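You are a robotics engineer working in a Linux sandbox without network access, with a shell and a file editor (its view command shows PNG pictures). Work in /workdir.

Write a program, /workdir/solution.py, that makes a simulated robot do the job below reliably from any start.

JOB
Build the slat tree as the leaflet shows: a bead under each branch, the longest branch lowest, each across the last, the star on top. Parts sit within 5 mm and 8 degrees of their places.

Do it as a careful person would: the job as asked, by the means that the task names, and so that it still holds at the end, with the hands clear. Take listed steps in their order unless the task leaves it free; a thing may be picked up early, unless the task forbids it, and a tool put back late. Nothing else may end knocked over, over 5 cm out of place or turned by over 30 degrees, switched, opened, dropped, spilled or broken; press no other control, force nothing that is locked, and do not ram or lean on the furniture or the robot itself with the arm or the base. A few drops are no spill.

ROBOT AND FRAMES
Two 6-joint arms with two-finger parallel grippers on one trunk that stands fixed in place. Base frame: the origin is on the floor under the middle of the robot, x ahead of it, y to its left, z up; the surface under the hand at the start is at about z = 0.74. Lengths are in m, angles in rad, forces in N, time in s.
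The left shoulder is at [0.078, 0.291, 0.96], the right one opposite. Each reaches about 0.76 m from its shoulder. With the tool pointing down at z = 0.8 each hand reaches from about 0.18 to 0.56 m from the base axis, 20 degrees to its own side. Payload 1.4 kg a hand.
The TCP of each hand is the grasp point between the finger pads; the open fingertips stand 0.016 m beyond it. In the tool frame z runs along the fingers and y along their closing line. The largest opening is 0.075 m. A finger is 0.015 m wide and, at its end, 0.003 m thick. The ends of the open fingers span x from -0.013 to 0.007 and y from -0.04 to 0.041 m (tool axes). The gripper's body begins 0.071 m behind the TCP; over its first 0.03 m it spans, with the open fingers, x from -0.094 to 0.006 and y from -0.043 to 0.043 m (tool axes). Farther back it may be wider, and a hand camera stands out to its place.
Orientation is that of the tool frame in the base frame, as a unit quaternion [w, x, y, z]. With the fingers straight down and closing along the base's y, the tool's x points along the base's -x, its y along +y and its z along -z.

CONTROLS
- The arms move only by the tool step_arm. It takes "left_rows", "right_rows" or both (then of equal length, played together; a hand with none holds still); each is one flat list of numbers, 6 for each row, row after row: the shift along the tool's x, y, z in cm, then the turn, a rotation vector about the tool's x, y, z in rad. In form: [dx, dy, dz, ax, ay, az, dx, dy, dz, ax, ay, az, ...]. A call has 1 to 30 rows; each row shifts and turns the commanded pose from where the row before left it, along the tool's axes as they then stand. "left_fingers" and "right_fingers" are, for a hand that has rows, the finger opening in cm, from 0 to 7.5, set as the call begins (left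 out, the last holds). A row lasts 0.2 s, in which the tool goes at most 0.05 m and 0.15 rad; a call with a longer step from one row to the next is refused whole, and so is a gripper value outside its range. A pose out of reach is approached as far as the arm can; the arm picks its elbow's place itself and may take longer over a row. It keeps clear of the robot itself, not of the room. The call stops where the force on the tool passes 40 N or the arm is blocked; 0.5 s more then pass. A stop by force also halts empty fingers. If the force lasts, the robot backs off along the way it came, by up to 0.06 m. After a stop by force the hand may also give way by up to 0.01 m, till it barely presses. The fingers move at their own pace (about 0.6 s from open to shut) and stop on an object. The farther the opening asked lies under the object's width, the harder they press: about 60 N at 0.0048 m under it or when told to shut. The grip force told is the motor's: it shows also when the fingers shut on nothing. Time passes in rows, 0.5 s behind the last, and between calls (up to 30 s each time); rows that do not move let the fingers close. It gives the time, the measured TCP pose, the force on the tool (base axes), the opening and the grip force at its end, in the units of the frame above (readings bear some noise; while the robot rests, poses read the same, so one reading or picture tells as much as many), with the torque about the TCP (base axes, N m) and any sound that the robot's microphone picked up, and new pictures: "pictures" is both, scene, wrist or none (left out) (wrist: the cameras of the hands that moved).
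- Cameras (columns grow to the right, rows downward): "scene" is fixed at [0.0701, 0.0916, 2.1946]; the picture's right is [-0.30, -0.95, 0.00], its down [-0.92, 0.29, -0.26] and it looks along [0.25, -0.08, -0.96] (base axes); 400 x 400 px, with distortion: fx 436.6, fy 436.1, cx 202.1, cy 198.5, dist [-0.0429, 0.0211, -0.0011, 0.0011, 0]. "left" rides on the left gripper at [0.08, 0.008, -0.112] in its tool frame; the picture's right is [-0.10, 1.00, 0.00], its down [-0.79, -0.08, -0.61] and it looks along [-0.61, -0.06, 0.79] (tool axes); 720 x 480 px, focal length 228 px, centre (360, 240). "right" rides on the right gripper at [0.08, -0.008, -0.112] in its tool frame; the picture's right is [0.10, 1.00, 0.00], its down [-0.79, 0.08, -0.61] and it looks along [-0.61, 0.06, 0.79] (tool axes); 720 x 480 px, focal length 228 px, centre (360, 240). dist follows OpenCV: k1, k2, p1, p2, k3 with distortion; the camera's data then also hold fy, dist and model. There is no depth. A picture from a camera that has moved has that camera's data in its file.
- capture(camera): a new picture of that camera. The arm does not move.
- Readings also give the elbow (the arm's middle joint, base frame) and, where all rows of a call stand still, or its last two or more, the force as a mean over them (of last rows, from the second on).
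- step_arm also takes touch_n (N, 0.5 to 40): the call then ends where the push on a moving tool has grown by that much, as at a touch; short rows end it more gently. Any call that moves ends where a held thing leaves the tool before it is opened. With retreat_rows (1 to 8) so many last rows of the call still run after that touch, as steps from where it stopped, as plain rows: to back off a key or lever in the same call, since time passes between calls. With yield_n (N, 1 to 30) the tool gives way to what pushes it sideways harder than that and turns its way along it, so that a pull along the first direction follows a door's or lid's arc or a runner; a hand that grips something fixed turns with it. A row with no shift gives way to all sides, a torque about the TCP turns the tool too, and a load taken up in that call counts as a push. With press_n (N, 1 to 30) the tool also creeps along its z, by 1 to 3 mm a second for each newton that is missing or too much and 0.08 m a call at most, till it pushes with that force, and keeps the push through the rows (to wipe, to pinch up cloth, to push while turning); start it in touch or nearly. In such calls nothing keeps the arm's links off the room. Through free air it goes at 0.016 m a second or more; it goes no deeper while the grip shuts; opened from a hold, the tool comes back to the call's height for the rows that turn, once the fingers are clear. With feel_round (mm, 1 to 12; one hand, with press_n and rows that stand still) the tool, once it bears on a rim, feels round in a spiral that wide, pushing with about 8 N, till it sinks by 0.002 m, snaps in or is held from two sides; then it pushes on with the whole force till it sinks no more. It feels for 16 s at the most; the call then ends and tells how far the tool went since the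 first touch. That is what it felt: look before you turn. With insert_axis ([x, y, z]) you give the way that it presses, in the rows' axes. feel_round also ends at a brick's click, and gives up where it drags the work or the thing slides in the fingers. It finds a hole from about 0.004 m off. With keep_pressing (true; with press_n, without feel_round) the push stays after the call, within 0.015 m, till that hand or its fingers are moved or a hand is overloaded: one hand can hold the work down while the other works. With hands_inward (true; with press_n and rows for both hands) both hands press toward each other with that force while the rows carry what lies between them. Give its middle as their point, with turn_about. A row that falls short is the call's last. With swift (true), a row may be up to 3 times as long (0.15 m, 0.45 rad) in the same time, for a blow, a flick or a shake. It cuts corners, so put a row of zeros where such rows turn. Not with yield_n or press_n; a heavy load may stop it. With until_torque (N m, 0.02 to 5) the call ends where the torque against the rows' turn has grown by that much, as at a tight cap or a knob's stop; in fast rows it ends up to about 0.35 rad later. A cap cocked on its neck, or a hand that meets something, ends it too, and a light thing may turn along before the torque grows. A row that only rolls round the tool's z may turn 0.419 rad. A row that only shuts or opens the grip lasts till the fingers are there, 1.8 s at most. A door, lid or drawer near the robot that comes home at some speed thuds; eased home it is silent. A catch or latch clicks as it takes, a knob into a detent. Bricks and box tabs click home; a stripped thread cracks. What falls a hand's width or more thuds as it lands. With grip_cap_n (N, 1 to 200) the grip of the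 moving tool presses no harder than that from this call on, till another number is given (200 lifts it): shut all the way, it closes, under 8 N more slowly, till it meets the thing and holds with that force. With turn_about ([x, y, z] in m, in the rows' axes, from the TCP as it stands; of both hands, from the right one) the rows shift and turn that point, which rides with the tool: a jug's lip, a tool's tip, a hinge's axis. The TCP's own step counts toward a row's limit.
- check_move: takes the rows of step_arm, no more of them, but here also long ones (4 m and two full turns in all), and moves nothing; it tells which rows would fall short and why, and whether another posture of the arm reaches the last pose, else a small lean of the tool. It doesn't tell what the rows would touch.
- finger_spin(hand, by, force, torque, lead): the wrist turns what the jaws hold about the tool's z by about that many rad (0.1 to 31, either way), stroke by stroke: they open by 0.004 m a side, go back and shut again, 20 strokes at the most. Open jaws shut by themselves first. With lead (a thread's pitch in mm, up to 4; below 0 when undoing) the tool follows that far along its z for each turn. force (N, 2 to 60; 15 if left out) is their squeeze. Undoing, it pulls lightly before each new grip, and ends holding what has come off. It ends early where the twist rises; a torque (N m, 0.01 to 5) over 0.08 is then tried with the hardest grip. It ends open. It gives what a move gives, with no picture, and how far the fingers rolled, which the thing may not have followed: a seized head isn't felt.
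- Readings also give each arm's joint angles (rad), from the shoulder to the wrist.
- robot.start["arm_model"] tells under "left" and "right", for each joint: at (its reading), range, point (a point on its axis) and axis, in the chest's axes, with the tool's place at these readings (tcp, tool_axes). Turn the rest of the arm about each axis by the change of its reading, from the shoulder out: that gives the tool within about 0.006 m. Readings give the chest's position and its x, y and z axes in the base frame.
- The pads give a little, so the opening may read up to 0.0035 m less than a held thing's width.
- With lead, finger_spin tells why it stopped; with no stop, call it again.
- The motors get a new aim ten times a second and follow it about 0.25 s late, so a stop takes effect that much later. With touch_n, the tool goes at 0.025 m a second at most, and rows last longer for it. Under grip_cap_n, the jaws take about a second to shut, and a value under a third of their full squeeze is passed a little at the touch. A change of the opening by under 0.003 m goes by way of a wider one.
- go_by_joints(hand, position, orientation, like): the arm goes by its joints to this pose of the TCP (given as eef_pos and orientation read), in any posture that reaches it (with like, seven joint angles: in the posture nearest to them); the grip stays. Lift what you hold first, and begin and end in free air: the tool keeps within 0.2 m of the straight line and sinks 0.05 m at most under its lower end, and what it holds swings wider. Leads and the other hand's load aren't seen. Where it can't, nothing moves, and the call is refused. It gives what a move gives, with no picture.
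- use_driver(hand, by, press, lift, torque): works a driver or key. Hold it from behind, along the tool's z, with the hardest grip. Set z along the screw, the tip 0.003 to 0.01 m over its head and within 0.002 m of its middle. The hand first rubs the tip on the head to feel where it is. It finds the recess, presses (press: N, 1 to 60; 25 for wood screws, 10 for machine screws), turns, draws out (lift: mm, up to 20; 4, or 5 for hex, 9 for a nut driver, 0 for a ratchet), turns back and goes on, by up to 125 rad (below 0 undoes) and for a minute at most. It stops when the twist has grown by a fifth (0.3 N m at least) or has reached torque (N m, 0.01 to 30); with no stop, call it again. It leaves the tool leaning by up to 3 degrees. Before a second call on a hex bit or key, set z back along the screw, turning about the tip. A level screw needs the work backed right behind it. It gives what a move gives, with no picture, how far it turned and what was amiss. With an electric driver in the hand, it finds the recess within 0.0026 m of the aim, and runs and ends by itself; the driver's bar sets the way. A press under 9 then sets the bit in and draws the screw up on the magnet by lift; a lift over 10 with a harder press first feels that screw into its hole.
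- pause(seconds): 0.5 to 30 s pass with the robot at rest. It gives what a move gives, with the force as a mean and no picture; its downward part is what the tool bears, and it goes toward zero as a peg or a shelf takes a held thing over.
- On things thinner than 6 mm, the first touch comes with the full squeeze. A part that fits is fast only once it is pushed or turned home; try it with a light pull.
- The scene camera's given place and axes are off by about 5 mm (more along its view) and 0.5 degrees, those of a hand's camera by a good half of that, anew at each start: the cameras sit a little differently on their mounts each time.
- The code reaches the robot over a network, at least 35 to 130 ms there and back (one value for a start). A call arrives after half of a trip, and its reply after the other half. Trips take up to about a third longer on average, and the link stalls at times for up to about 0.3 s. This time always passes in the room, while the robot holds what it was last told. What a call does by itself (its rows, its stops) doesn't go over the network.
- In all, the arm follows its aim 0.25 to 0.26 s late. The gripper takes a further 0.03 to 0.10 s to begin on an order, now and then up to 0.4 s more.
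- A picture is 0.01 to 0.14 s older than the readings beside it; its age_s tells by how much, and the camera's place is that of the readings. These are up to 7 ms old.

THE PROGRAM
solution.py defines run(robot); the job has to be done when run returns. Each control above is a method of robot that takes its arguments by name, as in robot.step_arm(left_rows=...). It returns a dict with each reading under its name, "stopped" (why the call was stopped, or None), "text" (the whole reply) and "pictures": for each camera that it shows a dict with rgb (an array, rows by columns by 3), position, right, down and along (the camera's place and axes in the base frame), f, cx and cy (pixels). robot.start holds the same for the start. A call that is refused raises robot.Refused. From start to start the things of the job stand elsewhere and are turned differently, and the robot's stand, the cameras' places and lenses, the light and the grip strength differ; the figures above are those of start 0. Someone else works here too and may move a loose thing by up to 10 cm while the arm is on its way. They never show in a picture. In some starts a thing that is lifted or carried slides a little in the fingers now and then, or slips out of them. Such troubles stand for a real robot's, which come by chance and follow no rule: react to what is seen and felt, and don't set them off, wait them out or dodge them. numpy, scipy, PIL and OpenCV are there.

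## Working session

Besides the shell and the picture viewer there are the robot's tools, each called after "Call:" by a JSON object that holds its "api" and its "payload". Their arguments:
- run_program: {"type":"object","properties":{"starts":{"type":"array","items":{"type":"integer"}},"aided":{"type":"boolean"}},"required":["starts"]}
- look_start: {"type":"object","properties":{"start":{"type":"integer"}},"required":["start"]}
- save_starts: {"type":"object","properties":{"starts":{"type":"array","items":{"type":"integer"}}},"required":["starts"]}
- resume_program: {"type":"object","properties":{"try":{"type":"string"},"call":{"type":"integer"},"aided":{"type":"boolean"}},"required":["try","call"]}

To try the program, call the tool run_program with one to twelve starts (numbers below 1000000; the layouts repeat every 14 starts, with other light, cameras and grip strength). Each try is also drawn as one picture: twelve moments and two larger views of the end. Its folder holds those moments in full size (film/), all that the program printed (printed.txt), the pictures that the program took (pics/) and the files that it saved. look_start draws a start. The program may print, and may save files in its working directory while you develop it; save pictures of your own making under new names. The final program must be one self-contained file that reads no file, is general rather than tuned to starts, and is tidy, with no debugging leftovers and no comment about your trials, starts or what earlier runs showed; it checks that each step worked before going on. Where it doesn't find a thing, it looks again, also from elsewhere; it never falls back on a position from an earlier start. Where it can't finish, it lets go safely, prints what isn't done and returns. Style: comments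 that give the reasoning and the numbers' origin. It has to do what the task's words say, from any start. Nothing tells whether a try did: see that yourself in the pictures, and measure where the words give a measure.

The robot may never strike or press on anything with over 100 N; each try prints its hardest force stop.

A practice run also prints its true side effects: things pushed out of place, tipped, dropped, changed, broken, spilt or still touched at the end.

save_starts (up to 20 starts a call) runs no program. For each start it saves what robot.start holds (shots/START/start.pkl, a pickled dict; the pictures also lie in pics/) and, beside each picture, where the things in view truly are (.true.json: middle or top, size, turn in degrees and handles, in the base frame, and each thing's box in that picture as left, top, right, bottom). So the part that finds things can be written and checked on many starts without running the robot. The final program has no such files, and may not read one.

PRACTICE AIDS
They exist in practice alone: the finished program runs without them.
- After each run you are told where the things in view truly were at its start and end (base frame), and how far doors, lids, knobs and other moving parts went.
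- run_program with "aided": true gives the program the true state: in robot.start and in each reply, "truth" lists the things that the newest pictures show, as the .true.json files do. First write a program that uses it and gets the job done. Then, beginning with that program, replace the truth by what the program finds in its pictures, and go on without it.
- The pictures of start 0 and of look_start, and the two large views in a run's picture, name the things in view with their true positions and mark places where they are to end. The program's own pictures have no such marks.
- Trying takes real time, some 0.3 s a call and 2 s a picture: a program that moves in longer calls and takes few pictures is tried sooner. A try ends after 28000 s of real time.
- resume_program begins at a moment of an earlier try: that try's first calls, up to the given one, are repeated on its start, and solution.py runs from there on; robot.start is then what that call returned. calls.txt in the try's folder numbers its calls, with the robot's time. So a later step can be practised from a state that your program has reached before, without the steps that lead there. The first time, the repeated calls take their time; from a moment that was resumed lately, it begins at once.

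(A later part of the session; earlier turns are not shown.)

```bash
cd /workdir; cat src/d_see.py
```

```text
# ---------------------------------------------------------------- seeing

VIEW_SPREAD = np.repeat([0.15 * DEG, 0.0006], 3)  # what the calibrated arm model leaves open
EDGE_NOISE = 0.4  # px
UNSEEN = 0.5  # how likely a pixel behind the hand or beyond the picture has a sought colour
UNUSUAL = 0.1  # by how much better a fallen part has to fit its picture than one that lies as usual


def tint(rgb, cast):
    """log(R/G) and log(G/B), less the camera's cast: they tell colours apart however bright the light is."""
    logs = np.log(cv2.GaussianBlur(rgb.astype(np.float32), (0, 0), 0.6) + 4) - cast
    logs = np.minimum(logs, math.log(253 + 4) - np.max(cast))  # so grey stays grey where a channel is at its ceiling
    return logs[..., :2] - logs[..., 1:]


def likeness(kind, maps):
    """From 0 to 1, how well pixels have a kind of part's colour.

    Against the grey table the tints are: branch -0.17, 0.28; bead 0.15, 0.25;
    stand 0.22, 0.33; trunk and bark 0.19, 0.16; star 0.24, 0.85.
    """
    red, yellow = maps[..., 1], maps[..., 2]
    if kind == "trunk":
        return ramp(red, 0.04, 0.15) * ramp(red - 0.62 * yellow, -0.02, 0.04)
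    # Overexposed, the lighter parts keep only their lack of blue.
    washed = ramp(maps[..., 0], 236, 244) * ramp(yellow, 0.02, 0.07)
    if kind == "branch":
        return np.maximum(washed, ramp(-red, 0.03, 0.13) * ramp(yellow, 0, 0.1))
    if kind == "star":
        return ramp(yellow, 0.3, 0.6) * np.maximum(washed, ramp(red, 0.03, 0.1))
    return np.maximum(washed, ramp(red + 0.3 * yellow, 0.06, 0.18) * ramp(red - 0.36 * yellow, -0.01, 0.02))


def hull_of(pixels):
    return cv2.convexHull(np.float32(pixels))[:, 0]


def summit(curves, at):
    """The places of the curves' peaks near these indices, between the samples."""
    at = at.clip(1, curves.shape[1] - 2)
    a, b, c = (curves[np.arange(len(at)), at + k] for k in (-1, 0, 1))
    return at + np.clip(0.5 * (a - c) / np.minimum(a - 2 * b + c, -1e-6), -1, 1)


def unhidden(eye, points, pieces):
    """Which of these points lie behind none of the pieces."""
    seen = np.ones(len(points), bool)
    if len(points) and pieces:
        rays = points - eye
        rays /= np.linalg.norm(rays, axis=1)[:, None]
        middles = np.array([apply(T, solid.middle) for solid, T in pieces]) - eye
        miss = (middles ** 2).sum(1) - (middles @ rays.T).max(1).clip(0) ** 2
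        for (solid, T), squared in zip(pieces, miss):
            if squared < (solid.radius + 0.003) ** 2:
                back = inv(T)
                seen &= ~solid.hides(apply(back, eye), apply(back, points), 0.0012)
    return seen


class View(Estimate):
    """A hand camera's picture. Its pose T is that of the tool when it was taken."""

    def __init__(self, arm, picture, other):
        self.arm, self.posture = arm, arm.now
        self.f, self.centre = picture["f"], np.array([picture["cx"], picture["cy"]]) - 0.5
        rgb = picture["rgb"]
        self.size = np.array(rgb.shape[1::-1])
        self.expect(np.eye(4), VIEW_SPREAD)
        self.other_arm = other.pieces(load=False)
        if arm.cast is None:  # the camera's colour cast, from the table's brighter half
            u, v = self.pixels_of(box(np.arange(0.3, 0.7, 0.01), np.arange(-0.4, 0.4, 0.01), [TABLE_Z])).T
            light, logs = rgb[v, u].max(1), np.log(rgb[v, u] + np.float32(4))
            arm.cast = np.median((logs - logs[:, 1:2])[(light > np.percentile(light[light < 235], 30)) & (light < 235)], 0)
        self.maps = np.dstack([rgb @ np.float32([0.299, 0.587, 0.114]), tint(rgb, arm.cast)])

    def update(self):
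        super().update()
        self.tool = self.arm.true_tool(self.posture) @ self.local
        self.camera = self.tool @ self.arm.mount
        self.eye = self.camera[:3, 3]

    @property
    def T(self):
        return self.tool

    def levers(self):
        return {self: twists(self.T) * self.spread, self.arm: self.arm_levers}

    @cached_property
    def arm_levers(self):
        return self.arm.levers(self.posture)

    def camera_levers(self):
        seat = twists(self.camera) * ERROR_SPREAD[-1]
        return {**self.levers(), self.arm: np.hstack([self.arm_levers[:, :-6], seat])}

    def ahead(self, points):
        return (points - self.eye) @ self.camera[:3, :3]

    def project(self, points):
        Q = self.ahead(points)
        return Q[..., :2] / np.maximum(Q[..., 2:], 1e-3) * self.f + self.centre

    def frames(self, pixels, border=4):
        return ((pixels > border) & (pixels < self.size - 1 - border)).all(-1)

    def pixels_of(self, points):
        pixels = self.project(points)
        return pixels[self.frames(pixels)].round().astype(int)

    def drop(self, pixels, z):
        """Where the pixels' rays meet the level z (far away for rays that rise)."""
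        rays = np.c_[(np.atleast_2d(pixels) - self.centre) / self.f, np.ones(np.size(pixels) // 2)] @ self.camera[:3, :3].T
        return self.eye + rays * (self.eye[2] - z) / np.maximum(-rays[:, 2:], 1e-3)

    def robot(self):
        slider = body_pieces(self.T @ pose(p=0.006 * UP), camera=False)[:1]  # it stands 5 mm out of the gripper's body
        return hand_pieces(self.T, self.posture.opening, camera=False) + slider + self.other_arm

    def cover(self, pieces, grow):
        """A mask of the pixels that the pieces cover, grown by so many pixels."""
        mask = np.zeros(self.maps.shape[:2], np.uint8)
        for solid, T in pieces:
            points = apply(T, np.vstack([solid.corners, solid.dots]))
            points = points[self.ahead(points)[:, 2] > 0.005]
            if len(points):
                cv2.fillConvexPoly(mask, np.int32(hull_of(self.project(points)).round()), 1)
        return cv2.dilate(mask, np.ones((2 * grow + 1,) * 2)) > 0

    def along(self, corners, gap=2.5):
        """Points every few pixels on the corners' outline, and its outward normals in the picture."""
        depth, pixels = self.ahead(corners)[:, 2], self.project(corners)
        if depth.min() < 0.01:
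            return np.zeros((0, 3)), np.zeros((0, 2))
        a = cv2.convexHull(np.float32(pixels), returnPoints=False)[:, 0]
        b = np.roll(a, -1)
        sides = pixels[b] - pixels[a]
        lengths = np.linalg.norm(sides, axis=1) + 1e-9
        ends = np.cumsum(lengths)
        spots = np.arange(gap / 2, ends[-1], max(gap, ends[-1] / 400))
        k = np.searchsorted(ends, spots)
        a, b, share = a[k], b[k], 1 - (ends[k] - spots) / lengths[k]
        share = share * depth[a] / (share * depth[a] + (1 - share) * depth[b])
        points = corners[a] + (corners[b] - corners[a]) * share[:, None]
        inside = self.frames(self.project(points))
        return points[inside], (sides[k, ::-1] * [1, -1] / lengths[k, None])[inside]

    def edges(self, kind, pixels, normals, reach):
        """Search along the normals for a part's edge; gives the edge's pixels and where there was one.

        Colour tells which edge is the part's, but is blurred; brightness then tells its exact place.
        """
        steps = np.arange(-reach - 3, reach + 3.1, 0.5)
        lines = pixels[:, None] + normals[:, None] * steps[:, None]
        profiles = sum(cv2.remap(self.maps, np.float32(lines + normals[:, None, ::-1] * [side, -side]), None,
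                                 cv2.INTER_CUBIC, borderMode=cv2.BORDER_REPLICATE) for side in (-1, 0, 1)) / 3
        steps, each = steps[6:-6], np.arange(len(pixels))
        slope = profiles[:, 7:-5, 0] - profiles[:, 5:-7, 0]
        if kind in ("dark", "light"):
            slope = slope if kind == "dark" else -slope
            best = slope.argmax(1)
            found = (slope[each, best] > 8) & (best > 0) & (best < len(steps) - 1)
            place = summit(slope, best)
        else:
            total = np.cumsum(likeness(kind, profiles), axis=1)
            fall = (total[:, 5:-7] - total[:, :-12] - total[:, 11:-1] + total[:, 6:-6]) / 5
            rough = (fall - 0.1 * abs(steps) / reach).argmax(1)
            found, slope = fall[each, rough] > 0.35, abs(slope)
            # Before a thing of its own colour, a step of a sixth in brightness has to do; grain stays under that.
            alike = (total[:, 5:-7] - total[:, :-12] > 3) & (total[:, 11:-1] - total[:, 6:-6] > 3)
            contrast = alike * slope / (profiles[:, 6:-6, 0] + 20) * (1 - 0.3 * abs(steps) / reach)
            rough, found = np.where(found, rough, contrast.argmax(1)), found | (contrast.max(1) > 0.08)
            best = (slope * np.exp(-0.5 * ((steps - steps[rough, None]) / 1.3) ** 2)).argmax(1)
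            place = np.where(slope[each, best] > 5, summit(slope, best), summit(fall, rough))
        return pixels + normals * (steps[0] + 0.5 * place)[:, None], found


class Marks:
    """Points of a thing (its own axes) and the pixels where a view shows them.

    Only the miss along each normal counts. Neighbours on an outline err alike, so
    many of them weigh little more than a few.
    """

    def __init__(self, view, thing, points, pixels, normals, noise, sought=np.zeros((0, 3)), circular=False, kind=None):
        self.view, self.thing, self.points, self.pixels, self.normals = view, thing, points, pixels, normals
        self.noise, self.sought, self.circular, self.kind = noise, sought, circular, kind
        self.weight = (1 + len(points) / 10) ** -0.7 / noise ** 2

    def misses(self):
        return ((self.view.project(apply(self.thing.T, self.points)) - self.pixels) * self.normals).sum(1)

    def hits(self):
        """From 0 to 1, whether each mark lies within a pixel of its place (on the uneven bark, within 2.5 mm)."""
        return np.exp(-0.5 * (self.misses() / (2.5 * self.noise if self.kind in ("stand", "light") else 1)) ** 2)

    def equations(self):
        """Normal equations for a small motion of the thing against the camera; far misses weigh little."""
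        view, misses, T = self.view, self.misses(), self.thing.T
        points = apply(T, self.points)
        Q = view.ahead(points)
        pull = np.c_[self.normals, -(self.normals * Q[:, :2]).sum(1) / Q[:, 2]] * view.f / Q[:, 2:]
        pull = pull @ view.camera[:3, :3].T
        J = np.c_[np.cross(points, pull), pull, misses]
        if self.circular:  # a circle tells nothing about a turn round its axis
            J[:, :3] -= np.outer(J[:, :6] @ twists(T)[:, 2], T[:3, 2])
        weights = self.weight / (1 + (misses / (2 * self.noise)) ** 2)
        common = weights @ J  # blur moves all of an outline in or out: that much tells nothing
        both = (J.T * weights) @ J - np.outer(common, common) / (weights.sum() + EDGE_NOISE ** -2)
        return both[:6, :6], both[:6, 6]


def agreement(marks, thing, beyond=0.0):
    """The share of a thing's visible outline that the pictures bear out, and that outline's size.

    With beyond, only what lies farther than that from its middle counts.
    """
    mine = [m for m in marks if m.thing is thing]
    sought = sum((np.linalg.norm(m.sought, axis=1) > beyond).sum() for m in mine)
    return sum(m.hits() @ (np.linalg.norm(m.points, axis=1) > beyond) for m in mine) / max(sought, 1), sought


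def borne_out(marks, part):
    """Whether a part is where it should be: then it shows 0.5 to 0.9 of its outline, else under 0.2.

    A slat that has moved along itself still shows its sides, so the outermost bits in view must show too.
    """
    # A branch's end is its point; the blunt trunk's is its last 2 mm.
    end, needed, few = (0.002, 0.4, 3) if part.shape is TRUNK else (BRANCH_POINT, 0.25, 6)
    farthest = max((norm(point) for m in marks if m.thing is part for point in m.sought), default=0)
    ends, size = agreement(marks, part, farthest - end)
    return agreement(marks, part)[0] > 0.3 and (ends > needed or size < few)


def fit(marks, free, rounds=3):
    """Gauss-Newton: change the free estimates (arms before views) till the marks agree."""
    ends = np.cumsum([len(e.x) for e in free])
    columns = {e: np.arange(end - len(e.x), end) for e, end in zip(free, ends)}
    for _ in range(rounds):
        H, g = np.eye(ends[-1]), np.concatenate([e.x for e in free])
        for m in marks:
            levers = m.thing.levers()
            for e, lever in m.view.camera_levers().items():
                levers[e] = levers.get(e, 0) - lever
            used = [e for e in levers if e in columns]
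            if used and len(m.points):
                A, b = m.equations()
                L, at = np.hstack([levers[e] for e in used]), np.concatenate([columns[e] for e in used])
                H[np.ix_(at, at)] += L.T @ A @ L
                g[at] += L.T @ b
        step = np.linalg.solve(H, g)
        for e in free:
            e.x = e.x - step[columns[e]]
            e.update()


def trace(view, part, scene, reach):
    """Marks on a part's outline and rims, sought within so many pixels of where it should be."""
    T, shape = part.T, part.shape
    if not view.frames(view.project(apply(T, shape.dots))).any():
        return []
    eye = apply(inv(T), view.eye)
    hiders = view.robot() + [piece for p in scene if p is not part for piece in p.pieces()]
    lines = [(solid.corners, shape.kind) for solid in shape.solids]
    flattened = view.f * (abs(eye[2]) - shape.height / 2) / (eye @ eye)  # px for 1 m on its top face
    lines += [(rim * [1, 1, np.sign(eye[2])], kind) for rim, kind in shape.rims if np.ptp(rim[:, 0]) * flattened > 3.5]
    marks = []
    for corners, kind in lines:
        points, normals = view.along(apply(T, corners))
        seen, own = unhidden(view.eye, points, hiders), apply(inv(T), points)
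        for solid in shape.solids:
            if kind == shape.kind and solid.corners is not corners:
                seen &= ~solid.hides(eye, 2 * own - eye, 0.0002)
        if seen.any():
            pixels, found = view.edges(kind, view.project(points[seen]), normals[seen],
                                       reach if kind == shape.kind else min(reach, 3))
            rough = 0.001 * view.f / norm(eye) * (shape is STAND and kind != "dark")  # the bark is uneven
            marks.append(Marks(view, part, own[seen][found], pixels[found], normals[seen][found],
                               max(EDGE_NOISE, reach / 5, rough), own[seen], len(corners) >= 16, kind))
    return marks


def trace_fingers(view, reach):
    """Marks on the black fingers' outline: they tell how the camera sits on the hand."""
    spans = ((0.1, 0.85, 10), (0.2, 0.9, 8), (0.4, 0.6, 3), (0.3, 0.7, 3), (0.1, 1, 14))
    line = FINGER_LINE + [0, view.posture.opening / 2, 0]
    points, ways = (np.array(column) for column in zip(
        *((a + (b - a) * share, b - a) for a, b, span in zip(line, line[1:], spans) for share in np.linspace(*span))))
    points, ways = np.vstack([points, points * [1, -1, 1]]), np.vstack([ways, ways * [-1, 1, -1]])
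    pixels = view.project(apply(view.T, points))
    normals = (view.project(apply(view.T, points + ways / 100)) - pixels)[:, ::-1] * [-1, 1]
    normals /= np.linalg.norm(normals, axis=1)[:, None]
    pixels, found = view.edges("dark", pixels, normals, reach)
    return Marks(view, view, points[found], pixels[found], normals[found], max(EDGE_NOISE, reach / 5))


def match(views, parts, scene, free, reaches):
    """Trace the parts and fit, seeking more narrowly each time; gives the last marks."""
    for reach in reaches:
        marks = [m for view in views for part in parts for m in trace(view, part, scene, reach)]
        fit(marks, free, 2)
    return marks


def lying(shape, rest, yaw, xy, floor):
    """The pose of a part that lies in one of its ways, its length along yaw."""
    turn, height = shape.rests[rest]
    return pose(rot_z(yaw) @ turn, [*xy, floor + height])


def guesses(view, outline, shapes, fallen):
    """For a blob's outline: the shapes and poses that could show so, each with its overlap."""
    floor = TABLE_Z + TRAY_FLOOR / 2
    xy, (length, width), angle = cv2.minAreaRect(np.float32(view.drop(outline, floor + 0.007)[:, :2]))
    yaw, area = (angle + 90 * (width > length)) * DEG, cv2.contourArea(outline)
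    if norm(xy - view.eye[:2]) > min(0.55, 3.5 * (view.eye[2] - floor)):
        return
    for shape in shapes:
        for rest in range(len(shape.rests) if fallen else 1):
            turns = 12 if shape is STAR or (shape is BEAD and rest) else 1
            for turn in np.arange(turns) * math.pi * (1 + rest) / turns:
                T = lying(shape, rest, yaw + turn, xy, floor)
                for _ in range(2):
                    model = hull_of(view.project(apply(T, shape.corners)))
                    if not 0.4 < cv2.contourArea(model) / area < 2.5:
                        break
                    spots = [view.drop(o, T[2, 3]) for o in (outline, model)]
                    T = shifted(T, np.subtract(*((s.min(0) + s.max(0)) / 2 for s in spots)))
                else:
                    model = hull_of(view.project(apply(T, shape.corners)))
                    common = cv2.intersectConvexConvex(outline, model)[0]
                    yield common / (area + cv2.contourArea(model) - common), rest, Part(shape, T)


def swept_guesses(view, outline, shapes, possible, unknown):
    """As guesses, for a blob that is only a bit of a slat: the line through it with the most possible and unknown pixels."""
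    level, yaws, step = TABLE_Z + TRAY_RIM, np.arange(180) * DEG, 0.002
    spot = np.r_[cv2.minAreaRect(np.float32(view.drop(outline, level)[:, :2]))[0], level]
    for shape in shapes if norm(spot - view.eye) < 0.5 else ():
        count = round(np.ptp(shape.corners, axis=0).max() / step)
        line = box(np.arange(-count, count) * step, np.array([-0.3, 0, 0.3]) * shape.width, [0])
        pixels = np.float32([view.project(spot + line @ rot_z(yaw).T) for yaw in yaws])
        sums = cv2.remap(np.float32(np.dstack([possible, unknown])), pixels, None, cv2.INTER_LINEAR,
                         borderValue=(UNSEEN, 0)).cumsum(1)[:, ::3]
        shares = (sums[:, count:] - sums[:, :-count]) / (3 * count)
        turn, start = np.unravel_index(shares.sum(2).argmax(), shares.shape[:2])
        middle = spot + (start - count / 2) * step * rot_z(yaws[turn])[:, 0]
        if shares[turn, start, 1] > 0.2:
            yield shares[turn, start, 0], 0, Part(shape, pose(rot_z(yaws[turn]) @ shape.rests[0][0], middle))


def blobs(view, mask, blind):
    """The outlines of a mask's patches, and whether each is wholly in view."""
    mask = cv2.morphologyEx(np.uint8(mask), cv2.MORPH_OPEN, cv2.getStructuringElement(cv2.MORPH_CROSS, (3, 3)))
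    for contour in cv2.findContours(mask, cv2.RETR_EXTERNAL, cv2.CHAIN_APPROX_NONE)[0]:
        pixels = contour[:, 0]
        if cv2.contourArea(pixels) >= 25:
            whole = view.frames(pixels, 1).all() and not blind[tuple(pixels.T[::-1])].any()
            yield hull_of(np.vstack([pixels + d for d in ((0.5, 0), (-0.5, 0), (0, 0.5), (0, -0.5))])), whole


def suspects(view, shapes, known, fallen):
    """For each patch of these shapes' colours that no known part explains, its guesses."""
    blind = view.cover(view.robot(), 2)
    for kind in sorted({shape.kind for shape in shapes}):
        sought = [shape for shape in dict.fromkeys(shapes) if shape.kind == kind]
        alike = [piece for p in known if (p.shape.kind == "branch") == (kind == "branch") for piece in p.pieces()]
        coloured = (likeness(kind, view.maps) > 0.5) & (view.maps[..., 0] > 12)
        unknown = coloured & ~view.cover(alike, 2)
        for outline, whole in blobs(view, unknown, blind):
            if whole:
                yield guesses(view, outline, sought, fallen)
            if fallen and kind in ("branch", "trunk"):
                yield swept_guesses(view, outline, sought, np.where(blind, UNSEEN, coloured), unknown & ~blind)


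def sightings(view, shapes, known=(), fallen=False):
    """Parts of these shapes that a view shows, other than the known ones, with their scores."""
    seen = []
    for options in suspects(view, shapes, known, fallen):
        scored = []
        for overlap, rest, part in sorted(options, key=lambda option: UNUSUAL * option[1] - option[0])[:4]:
            if overlap > 0.55:
                marks = match([view], [part], known, [part.loosen(0.005, 0.15, 0.004, 0.05)], (4, 3, 2))
                scored.append((agreement(marks, part)[0] - UNUSUAL * rest, part))
        seen += sorted((s for s in scored if s[0] > 0.55), key=lambda s: -s[0])[:1]
    return seen
```

```bash
cd /workdir; cat src/e_scene.py; grep -n -B2 -A1 "LOG\|SHOW" src/f_move.py src/g_plan.py
```

```text
# ---------------------------------------------------------------- the table

def wall(a, b, thickness, height):
    return Solid(*(box((x - thickness / 2, x + thickness / 2), (y - thickness / 2, y + thickness / 2), (0, height))
                   for x, y, _ in (a, b)))


def ring(corners):
    return list(zip(corners, np.roll(corners, -1, axis=0)))


def dotted(corners, count):
    return np.vstack([np.linspace(a, b, count, endpoint=False) for a, b in ring(corners)]).round(5)


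def tray_corners(grow, z):
    return np.c_[np.add(TRAY_HALF, grow) * [[1, 1], [-1, 1], [-1, -1], [1, -1]], [z] * 4]


# A tray's rim is 4 mm thick, and its place is known to 1 mm. It shows edges from its inner
# foot to its outer top; 5 mm beyond these, the tray's floor and the table are plain.
TRAY = Shape("tray", [wall(a, b, 0.006, TRAY_RIM) for a, b in ring(tray_corners(0, 0))])
TRAY_EDGES, TRAY_PLAIN = (np.vstack([dotted(tray_corners(*line), 12) for line in lines])
                          for lines in (((-0.0055, 0.004), (0.001, 0.014)), ((-0.0105, 0.004), (0.006, 0.016))))
# The leaflet's board is 0.42 m wide and 0.265 m high and leans back on an easel.
BOARD_CORNERS = np.array([[0, 0.21, 0], [0.153, 0.21, 0.265], [0.153, -0.21, 0.265], [0, -0.21, 0]])
BOARD = Shape("leaflet", [Solid(BOARD_CORNERS, BOARD_CORNERS * [0, 1, 0] + [0.193, 0, 0])])
CELL = 0.003  # of the plan views
PLAN = np.dstack(np.meshgrid(np.arange(0.05, 1.05, CELL), np.arange(-0.8, 0.8, CELL)))


class EdgeMap:
    """Finds the grey fixtures: only where their edges truly are do all pictures have edges."""

    def __init__(self, views):
        self.edges = {}
        for view in views:
            light = np.log(cv2.GaussianBlur(view.maps[..., 0], (0, 0), 1.0) + 10)
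            blind = view.cover(view.robot(), 3) | (cv2.erode(view.maps[..., 0], np.ones((7, 7))) > 240)  # or overexposed
            self.edges[view] = np.where(blind, np.nan, ramp(np.hypot(*np.gradient(light)), 0.015, 0.08))

    def at(self, points):
        """The pictures' mean edge strength at a table of points; nearer views count more."""
        total, weights = 0, 3.0
        for view, edges in self.edges.items():
            values = cv2.remap(edges, np.float32(view.project(points)), None, cv2.INTER_LINEAR, borderValue=math.nan)
            weight = np.isfinite(values) / (((points - view.eye) ** 2).sum(2) + 0.05)
            total, weights = total + weight * np.nan_to_num(values), weights + weight
        return np.float32(total / weights)

    def sharpen(self, tray):
        """A tray's best pose within 9 mm and 1.5 degrees of this one."""
        poses = [tray @ pose(rot_z(turn * DEG / 2), [x / 1000, y / 1000, 0])
                 for x, y, turn in product(range(-9, 10), range(-9, 10), range(-3, 4))]
        edges, plain = (self.at(np.array([apply(T, points) for T in poses])) for points in (TRAY_EDGES, TRAY_PLAIN))
        return poses[(edges - plain).mean(1).argmax()]

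    def find(self, points, yaws, count):
        """The best poses on the table for points on a thing's edges."""
        pad, (rows, columns) = 100, PLAN.shape[:2]
        levels = {z: np.pad(self.at(np.insert(PLAN, 2, TABLE_Z + z, axis=2)), pad) for z in set(points[:, 2])}
        best, best_yaw = np.zeros((rows, columns)), np.zeros((rows, columns))
        for yaw in yaws:
            cells = pad + np.round(points @ rot_z(yaw).T / CELL).astype(int)
            score = sum(levels[z][j:j + rows, i:i + columns] for (i, j, _), z in zip(cells, points[:, 2])) / len(points)
            best_yaw[score > best] = yaw
            best = np.maximum(best, score)
        found = []
        while len(found) < count and best.max() > 0.3:
            at = np.unravel_index(best.argmax(), best.shape)
            found.append(pose(rot_z(best_yaw[at]), [*PLAN[at], TABLE_Z]))
            best[np.linalg.norm(PLAN - PLAN[at], axis=2) < 0.26] = 0
        return found


def footprint(things):
    """An outline that surely lies within the table: round these things, and toward the far corners that they span."""
    points = np.vstack([apply(thing.T, thing.shape.corners)[:, :2] for thing in things])
    (_, right), (far, left) = points.min(0) + 0.05, points.max(0) - 0.05  # the table may be turned by some degrees
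    return hull_of(np.vstack([points, [far, left], [far, right]]))


def seek_tree(views, tree):
    """The stand's pose, within 12 cm and 20 degrees of the last, that puts the tree's parts on their colours."""
    def scores(turn):
        move, total = stand @ pose(rot_z(turn)) @ inv(stand), 0
        for view, part in product(views, tree):
            dots = part.shape.dots
            points = apply(move @ part.T, 0.85 * dots[::1 + len(dots) // 40]) + shifts[:, None]
            colours = cv2.remap(view.maps, np.float32(view.project(points)), None, cv2.INTER_LINEAR)
            total = total + likeness(part.shape.kind, colours).mean(1)
        return total

    stand, turns = tree[0].T, np.arange(-20, 21, 10) * DEG
    shifts = box(np.arange(-0.12, 0.12, 0.003), np.arange(-0.12, 0.12, 0.003), [0])
    table = np.array([scores(turn) - 0.1 * abs(turn) for turn in turns])
    turn, shift = np.unravel_index(table.argmax(), table.shape)
    return shifted(stand @ pose(rot_z(turns[turn])), shifts[shift])


class Scene:
    """What is known of the things on the table."""

    def __init__(self):
        self.parts, self.trays, self.fixtures, self.area = [], [], [], None
        self.lost_at = []  # places where parts went out of sight

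    @property
    def things(self):
        return self.parts + self.fixtures

    def all(self, shape):
        return [part for part in self.parts if part.shape is shape]

    def missing(self):
        return [shape for shape in dict.fromkeys(KIT) if len(self.all(shape)) < KIT.count(shape)]

    def chart(self, views, arms):
        """Find the things and both arms' errors together, from views in many postures."""
        for reach in (10, 5, 3, 2):
            fingers = [trace_fingers(view, reach) for view in views[:6]]
            fit(fingers, arms + views)
        # At first, two views may show a thing 10 cm apart. So the things that can't be mixed
        # up come first, and the beads last, when the arms are nearly calibrated.
        self.gather(views, arms, fingers, [STAND, TRUNK, STAR], 0.15)
        self.gather(views, arms, fingers, [STAND, TRUNK, STAR] + BRANCHES, 0.06)
        for part in self.gather(views, arms, fingers, KIT, 0.02):
            self.admit(part, views)
        for reach in (3, 2):
            self.refine(views, arms, fingers, reach, 0.003)
        edges = EdgeMap(views)
        self.trays = edges.find(TRAY_EDGES, np.arange(-90, 90) * DEG, 2)
        self.refine(views, arms, fingers, 2, 0.0004)
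        self.trays = [edges.sharpen(T) for T in self.trays]
        self.fixtures = [Part(TRAY, T) for T in self.trays]
        room = Room(self.fixtures, CHEST.pieces(np.eye(4)))  # the board can't cut through these
        boards = edges.find(dotted(BOARD_CORNERS, 6), np.arange(-60, 61) * DEG, 6)
        self.fixtures += [Part(BOARD, T) for T in boards if room.clear(BOARD.pieces(T), -0.005)][:1]
        # A bead that lies over 0.2 m beyond all else is some other round thing on another table.
        self.area = footprint(thing for thing in self.things if thing.shape is not BEAD)
        self.parts = [part for part in self.parts if self.on_table(part.xy, -0.2)]
        self.area = footprint(self.things)
        self.fixtures.append(Part(CHEST, np.eye(4)))

    def gather(self, views, arms, fingers, shapes, gate):
        """Take sightings within a gate for one part, and fit the arms to that; gives the best borne out parts first."""
        spots = {}
        for score, new, view in sorted(((*seen, view) for view in views for seen in sightings(view, shapes)),
                                       key=lambda sighting: -sighting[0]):
            pixel = view.project(new.T[:3, 3])
            near = [p for p in spots if p.shape is new.shape and norm(p.xy - new.xy) < gate]
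            part = min(near, key=lambda p: norm(p.xy - new.xy)) if near else self.lay(new).loosen(0.1, 0, 0.003)
            spots.setdefault(part, []).append((score, view, np.array([pixel, pixel])))
        for noise in (15, 6, 2.5, 1):
            marks = [(score, Marks(view, part, np.zeros((2, 3)), pixels, np.eye(2), noise))
                     for part, seen in spots.items() for score, view, pixels in seen]
            fit(fingers + [m for _, m in marks], arms + views + list(spots))
        return sorted(spots, key=lambda part: -sum((score - 0.5) * m.hits().sum() for score, m in marks if m.thing is part))

    def best_turn(self, part, views):
        """Fit a loose part, stand and star from several turns; gives how well its outline and its hole agree."""
        results, T = [], part.T
        for turn in np.arange(0, part.shape.period - 0.01, 22.5 * DEG) if part.shape in (STAND, STAR) else [0]:
            part.expect(pose(rot_z(turn) @ T[:3, :3], T[:3, 3])).loosen(0.005, 0.3, 0.003)
            marks = match(views, [part], self.things, [part], (4, 3, 2, 2))
            score = agreement(marks, part)[0] * borne_out(marks, part)
            hole, size = agreement([m for m in marks if m.kind == "dark"], part)
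            edge_on = not size and abs(T[2, 2]) < 0.9  # then a tipped bead's flat sides have to do
            results.append((score, score - 0.2 if edge_on else hole, part.T))
        score, hole, T = max(results, key=lambda result: result[0] + result[1])
        part.expect(T)
        return score, hole

    def admit(self, part, views):
        """Add a part if the kit lacks it, the views bear it out and it is no known one."""
        if part.shape in self.missing():
            score, hole = self.best_turn(part, views)
            new = all(norm(p.T[:3, 3] - part.T[:3, 3]) > 0.01 for p in self.parts)
            if new and score > 0.5 and (hole > 0.5 or part.shape is not BEAD):  # a ball is no bead
                self.parts.append(self.ground(part))

    def notice(self, view, tree):
        """Follow or forget loose parts that a view shows to have moved; gives the missing ones that it seems to show."""
        for part in [p for p in self.parts if p not in tree and not p.parent and norm(p.T[:3, 3] - view.eye) < 0.4]:
            score, size = agreement(trace(view, part, self.things, 3), part)
            if score < 0.25 and size > 15:
                marks = match([view], [part], self.things, [part.loosen(0.005, 0.15)], (8, 4, 2, 2))
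                LOG('MOVED', part.shape.name, part.xy, score, size, agreement(marks, part)[0], borne_out(marks, part))
                if not borne_out(marks, part):
                    self.parts.remove(part)
        seen = sorted(sightings(view, self.missing(), self.parts, True), key=lambda sighting: -sighting[0])
        LOG('sighted', [(p.shape.name, round(float(s), 2), p.T[:3, 3] * 1e3) for s, p in seen])
        return [part for _, part in seen if self.on_table(part.xy, -0.15)]

    def best_tilt(self, part, views):
        """Fit a part freely, from several heights along the first view's line of sight."""
        def attempt(rise):
            part.expect(pose(T[:3, :3], views[0].drop(views[0].project(T[:3, 3]), T[2, 3] + rise)[0]))
            free = [view.expect(np.eye(4), VIEW_SPREAD) for view in views[1:]]
            marks = match(views, [part], self.things, free + [part.loosen(0.005, 0.15, 0.005, 0.15)], (8, 5, 3, 2, 2))
            return agreement(marks, part)[0] + borne_out(marks, part)

        T = part.T
        attempt(max((0, -0.007, 0.007, 0.014, 0.021), key=attempt))
        return self.ground(part)

    def refine(self, views, arms, fingers, reach, rise):
        marks = [m for view in views for part in self.parts for m in trace(view, part, self.things, reach)]
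        fit(fingers + marks, arms + views + [self.lay(part).loosen(0.02, 0.3, rise) for part in self.parts], 4)

    def on_table(self, xy, margin=0.02):
        return cv2.pointPolygonTest(self.area, tuple(map(float, xy)), True) > margin

    def floor(self, xy, shape):
        """The height of what a part of this shape lies on at this place."""
        for stand in self.all(STAND):
            if shape is not STAND and norm(xy - stand.xy) < STAND_RADIUS:
                return stand.T[2, 3] + STAND_HEIGHT / 2
        if not self.trays:
            return TABLE_Z + TRAY_FLOOR / 2
        on_tray = any((abs(apply(inv(tray), np.r_[xy, 0])[:2]) < TRAY_HALF).all() for tray in self.trays)
        return TABLE_Z + TRAY_FLOOR * on_tray

    def lay(self, part):
        """Put a part's pose level on the floor, in the way of lying that is nearest to it."""
        R = part.T[:3, :3]
        rest = min(range(len(part.shape.rests)), key=lambda k: abs(abs(R[2, 2]) - abs(part.shape.rests[k][0][2, 2])))
        yaw = yaw_of(R @ part.shape.rests[rest][0].T)
        return part.expect(lying(part.shape, rest, yaw, part.xy, self.floor(part.xy, part.shape)))

    def ground(self, part):
        """Lay a part level, unless it stands 8 mm higher than that: then a rim or a part, 10 mm or more, props it up."""
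        T, level = part.T, self.lay(part).T
        top, level_top = (apply(P, part.shape.corners)[:, 2].max() for P in (T, level))
        return part.expect(T if top > level_top + 0.008 else level)


src/f_move.py-126-            arm.aim = aims[arm]
src/f_move.py-127-        self.read(reply)
src/f_move.py:128:        LOG('HEARD', reply.get('heard')) if reply.get('heard') else 0
src/f_move.py-129-        if reply["stopped"] or any(norm(arm.aim - arm.now.read) > 0.12 or norm((arm.aim - arm.now.read)[:3, 3]) > 0.025
--
src/f_move.py-192-        for left in range(4, -1, -1):
src/f_move.py-193-            miss, bears = apply(arm.tool, PAD) - apply(tool, PAD), arm.now.force[2] > BEARING
src/f_move.py:194:            LOG('settle', miss * 1e3, arm.now.force)
src/f_move.py-195-            if not bears and norm(miss) < (0.0017 if left else 0.004):
```

```bash
cd /workdir; sed -n 1,240p src/h_build.py
```

```text
# ---------------------------------------------------------------- building

ENTRY = 0.012  # three times the trunk's taper: by then a part is on, or plainly held up
LIGHT_GRIP = 4  # N: ten times the weight of a part
LOWEST = 0.15  # under the trunk's tip: farther down, 1 mm of the hand's miss would tilt the top by over 3 mm
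MAX_STEPS, MAX_MISHAPS = 120, 20
# Where to look for a thing that is missing: beside the robot's shelf first, which the survey sees worst.
LOOKOUTS = [(x, side * y) for x in (0.17, 0.45, 0.68) for y in (0.52, 0.3, 0.08) for side in (-1, 1)]


class Builder(Rig):
    def __init__(self, robot):
        super().__init__(robot)
        self.tree = []  # the stand and what is mounted on it, from below
        self.hemmed_in, self.cleared = set(), []  # shapes that no hand got at, and parts put aside for them
        self.outlooks = []  # places from which things were inspected

    def seat(self):
        """Where the next part of the leaflet goes."""
        shape, stand = KIT[len(self.tree)], self.tree[0]
        if shape is TRUNK:
            return Seat(stand, shape, (STAND_HEIGHT + TRUNK_LENGTH) / 2 - STAND_DEPTH, STAND_DEPTH, [0])
        trunk, stack = self.tree[1], self.tree[2:]
        foot = STAND_DEPTH - TRUNK_LENGTH / 2 + sum(part.shape.height for part in stack)
        turns = [yaw_of(part.guess) for part in stack if part.shape is not BEAD]
        if shape is BEAD:
            turns = [0]
        elif shape is STAR:  # the leaflet shows it in line with the longest branch
            turns = turns[:1]
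        else:
            turns = [turns[-1] + math.pi / 2] if turns else [0, math.pi / 2]
        return Seat(trunk, shape, foot + shape.height / 2, TRUNK_LENGTH / 2 - foot, turns)

    # Looking

    def inspect(self, arm, points, distance, slope, *left_out):
        """A view of these points, as a list (empty where this arm has none): from a new place, with little hidden."""
        def drawback(tool):
            shown = unhidden((tool @ arm.mount)[:3, 3], circle(0.12, 0) + points.mean(0), hand_pieces(tool, arm.widest(), False))
            return sum(norm(tool[:3, 3] - place) < 0.05 for place in self.outlooks) - shown.mean()

        hiders = [piece for thing in self.scene.things if thing not in left_out for piece in thing.pieces()]
        tools = islice(self.viewpoints(arm, points, hiders, self.room(), distance, slope), 20)
        for tool in sorted(tools, key=drawback)[:4:3]:
            self.outlooks.append(tool[:3, 3])
            with suppress(Mishap):
                self.arrive(arm, [tool], arm.widest())
                return self.look(arm)
        return []

    def nearest_arms(self, xy):
        return sorted(self.arms, key=lambda arm: (bool(arm.held), norm(arm.foot[:2] - xy)))

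    def looks_at(self, points, distance, slope, *left_out):
        """Views of these points, as they are asked for: from where both hands are, then from nearer by each."""
        yield self.look(*sorted(self.arms, key=lambda arm: norm(arm.tool[:3, 3] - points.mean(0))))
        for arm in self.nearest_arms(points.mean(0)[:2]):
            yield self.inspect(arm, points, distance, slope, *left_out)

    def search(self, count, places=()):
        """Look till so many parts are known: from both sides at the likely places, then all over the table."""
        looks = [(arm, xy) for xy in places for arm in self.nearest_arms(xy)]
        for arm, xy in looks + [(self.nearest_arms(xy)[0], xy) for xy in LOOKOUTS]:
            if len(self.scene.parts) < min(count, len(KIT)):
                spot = circle(0.02, TABLE_Z + 0.02, 6) + [*xy, 0]
                for view in self.inspect(arm, spot, 0.28, 55 * DEG, *self.scene.parts):
                    SHOW('search', [view], [], [])
                    for part in self.scene.notice(view, self.tree):
                        if part.shape in self.scene.missing():
                            self.examine(part, [view])

    def examine(self, part, views):
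        """Admit a part that was sighted. Whether it lies askew on something shows only from several sides."""
        arms, points = (views[0].arm, self.other(views[0].arm)), apply(raised(part.T, 0.01), part.shape.corners)
        for slope in (65 * DEG, 35 * DEG):
            views += first(self.inspect(arm, points, 0.2, slope, *self.scene.parts) for arm in arms) or []
        self.scene.admit(self.scene.best_tilt(part, views), views)
        SHOW('examined', views[::-1], [part], [m for v in views for m in trace(v, part, self.scene.things, 2)])
        LOG('admitted', part.shape.name, part in self.scene.parts, len(views), part.T[:3, 3] * 1e3, part.T[2, :3])

    def lose(self, part, xy):
        self.scene.parts.remove(part)
        self.scene.lost_at.append(xy)

    def see_stand(self):
        """The stand's turn shows only in its small hole, to some 2.5 degrees in a near view; the middle one of three counts."""
        stand, turns = self.tree[0], []
        for _ in range(6):
            hole, before = apply(stand.T, STAND.rims[1][0]), stand.T
            views = first(self.inspect(arm, hole, 0.15, 65 * DEG, stand) for arm in self.nearest_arms(stand.xy))
            if self.scene.best_turn(stand, views or [])[1] > 0.5:
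                turns.append(np.exp(4j * yaw_of(self.scene.lay(stand).T)))  # a quarter turn makes no difference
            else:
                stand.expect(before)
                self.find_tree()
            SHOW('stand', views, [stand], [m for m in trace(views[0], stand, [], 2) if m.kind == "dark"]) if views else 0
            if len(turns) == 3:
                break
        if not turns:
            raise Mishap("the stand's hole can't be seen")
        middle = min(turns, key=lambda turn: abs(np.subtract(turns, turn)).sum())
        stand.expect(pose(rot_z(np.angle(middle) / 4), stand.T[:3, 3]))

    def see_loose(self, arm, part):
        """Measure a part anew, right before the hand goes down to it."""
        view = self.look(arm)[0]
        marks = match([view], [part], self.scene.things, [part.loosen(0.003, 0.05, 0.0005)], (8, 4, 2, 2))
        SHOW('before', [view], [part], marks)
        self.scene.ground(part)
        if not borne_out(marks, part):
            self.lose(part, part.xy)
            raise Mishap(f"the {part.shape.name} is no longer where it was")

    def see_held(self, arm, *watchers):
        """Measure how a part sits in the fingers; tells whether it is seen there."""
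        def attempt(bonus, guess, shift, turn, reaches):
            marks = match(views, [part], self.tree, views[1:] + [part.pinch(guess, shift, turn)], reaches)
            return agreement(marks, part)[0] + bonus, part.local

        views, part = self.look(arm, *watchers), arm.held
        if not arm.holds():
            arm.held = None
            self.lose(part, arm.tool[:2, 3])
            raise Mishap(f"the {part.shape.name} has slipped out")
        # Most likely it sits as it was taken. A thing of its colour behind it can spoil a fifth
        # of its outline, so a slide is believed only where it fits better by that much.
        before = part.local
        results = [attempt(0.2, arm.taken.local, 0.002, 0.03, (4, 3, 2, 2))]
        for x, z, turn in sorted(product((0, -0.007, 0.007), (0, -0.007, 0.007), (0, -0.3, 0.3)), key=np.count_nonzero):
            slid = pose(rot_y(turn), PAD + [x, 0, z]) @ pose(p=-PAD) @ before
            results.append(attempt(-0.05 * np.count_nonzero([x, z, turn]), slid, 0.004, 0.1, (10, 6, 3, 2, 2)))
            score, local = max(results, key=lambda result: result[0])
            if score > 0.8:  # no false fit shows that much
                break
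        seen, tilt = score > 0.6, 0.02 if part.shape is BEAD else 0.05  # a bead's outline tells little about its tilt
        part.pinch(local if seen else before, 0.003, tilt)
        SHOW('held', views, [part], [])
        LOG('in hand', len(results), results[0][0] - 0.2, score, (local - arm.taken.local)[:3, 3] * 1e3, rotvec(local[:3, :3] @ arm.taken.local[:3, :3].T) / DEG)
        return seen

    def fit_tree(self, views, *more):
        """Measure the tree, which wobbles and slides a little at each touch, as the first view sees it."""
        stand, *others = parts = [*self.tree, *more]
        free = views[1:] + [self.scene.lay(stand).loosen(0.004, 0.02, 0.0007, 0.003), *others]
        marks = match(views, parts, self.scene.things, free, (8, 4, 2, 2))
        SHOW('tree', views, self.tree[:2] + list(more), marks) if views else 0
        return marks

    def find_tree(self):
        """Look for a tree that is not where it was; tells whether it is found."""
        stand, before = self.tree[0], self.tree[0].T
        for views in self.looks_at(circle(0.05, TABLE_Z + 0.08, 6) + [*stand.xy, 0], 0.32, 45 * DEG, *self.tree):
            if views:
                stand.expect(seek_tree(views, self.tree))
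                marks = self.fit_tree(views)
                if agreement(marks, self.tree[:2][-1])[0] > 0.45:
                    return True
                stand.expect(before)
        return False

    def see_top(self):
        """Whether the part that was mounted last is seen on its seat."""
        part = self.tree[-1]
        for views in self.looks_at(apply(part.T, part.shape.corners), 0.25, 20 * DEG, *self.tree):
            if borne_out(self.fit_tree(views), part) and norm((part.local - part.guess)[:3, 3]) < 0.005:
                return True
            part.expect(part.guess, part.spread)
        return False

    # Handling

    def take(self, plan):
        _, part, grip, _ = plan
        arm, opening = grip.arm, grip.opening(part.T, self.room(part))
        self.arrive(arm, grip.approach(part.T), opening)
        self.see_loose(arm, part)
        high, over, tool = grip.approach(part.T)
        try:
            self.glide(arm, over, tool)
            self.settle(arm, tool)
            self.grip(arm, SHUT)
            LOG('width', arm.now.opening, grip.width)
            if not -0.006 < arm.now.opening - grip.width < 0.001:  # the pads give by up to 3.5 mm
                raise arm.mishap(tool, f"missed the {part.shape.name}")
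            part.lay_at.append(part.T)
            arm.held, arm.taken, arm.tries, arm.drift = part, grip.closed(part.T), 0, np.zeros(3)
            part.expect(arm.taken.local).parent = Estimate().expect(arm.tool)
            self.glide(arm, over, high)
        except Mishap:  # also what does not come up freely is let go
            self.lose(part, part.xy)
            self.release(arm, opening)
            self.glide(arm, over, high)
            raise

    def put(self, plan):
        _, part, grip, goal = plan
        arm, opening = grip.arm, grip.opening(goal, self.room())
        high, over, tool = grip.approach(goal)
        hang = lowest(part.shape.pieces(goal)) - lowest(part.shape.pieces(tool @ part.local))
        self.arrive(arm, [raised(high, max(hang, 0)), over, tool])
        as_planned = self.see_held(arm) and abs(apply(part.local - grip.local, part.shape.corners)).max() < 0.006
        try:
            if not as_planned:  # held lightly, it gives way in the fingers if it touches down early
                self.grip(arm, SHUT, LIGHT_GRIP)
            self.glide(arm, over, tool)
            self.settle(arm, tool)
            self.release(arm, opening)
            part.parent = None
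            self.scene.ground(part.expect(arm.tool @ grip.local))
        finally:
            if not as_planned:
                self.lose(part, part.xy)
                self.release(arm, opening)
            self.glide(arm, over, high)

    def push(self, plan):
        """Drag or swing a part with the shut fingertips; where it has got to is looked for afterward."""
        _, part, tip, way = plan
        arm, last = tip.arm, (way[-1] - way[-2])[:3, 3]
        self.arrive(arm, [perch(tip.tool(T)) for T in way], SHUT)
        self.see_loose(arm, part)
        # Aimed 2.5 mm too low, the tip presses with some 4 N. Its play in a hole and the arm's give take 6 mm of the way.
        way = [part.T, *way[1:], shifted(way[-1], 0.006 * last / norm(last))]
        hover, tools = raised(tip.tool(part.T), HOVER), [raised(tip.tool(T), part.T[2, 3] - T[2, 3] - 0.0025) for T in way]
        self.lose(part, way[-1][:2, 3])
        try:
            self.glide(arm, hover)
            self.settle(arm, hover)
            self.glide(arm, tools[0], pace=0.1)
            LOG('tip down', (arm.tool - tools[0])[:3, 3] * 1e3, arm.now.force)
            self.glide(arm, *takewhile(lambda tool: arm.motors_for(tool)[1] >= 0, tools), pace=0.12)
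            LOG('pulled', (arm.tool - tools[-1])[:3, 3] * 1e3, arm.now.force, 'goal', way[-2][:3, 3] * 1e3, yaw_of(way[-2]) / DEG)
        finally:
            self.glide(arm, raised(arm.tool, HOVER), perch(arm.tool))

    def watch(self, plan, seat, drop):
        """Post the other hand's camera where it sees part and trunk meet, across the carrying hand's view."""
        _, part, grip, local = plan
        arm, watcher = grip.arm, self.other(grip.arm)
        way = [grip.tool(seat.pose(local, above)) for above in (seat.slide + HOVER, seat.slide + ARRIVAL, (seat.slide + drop) / 2, drop)]
```

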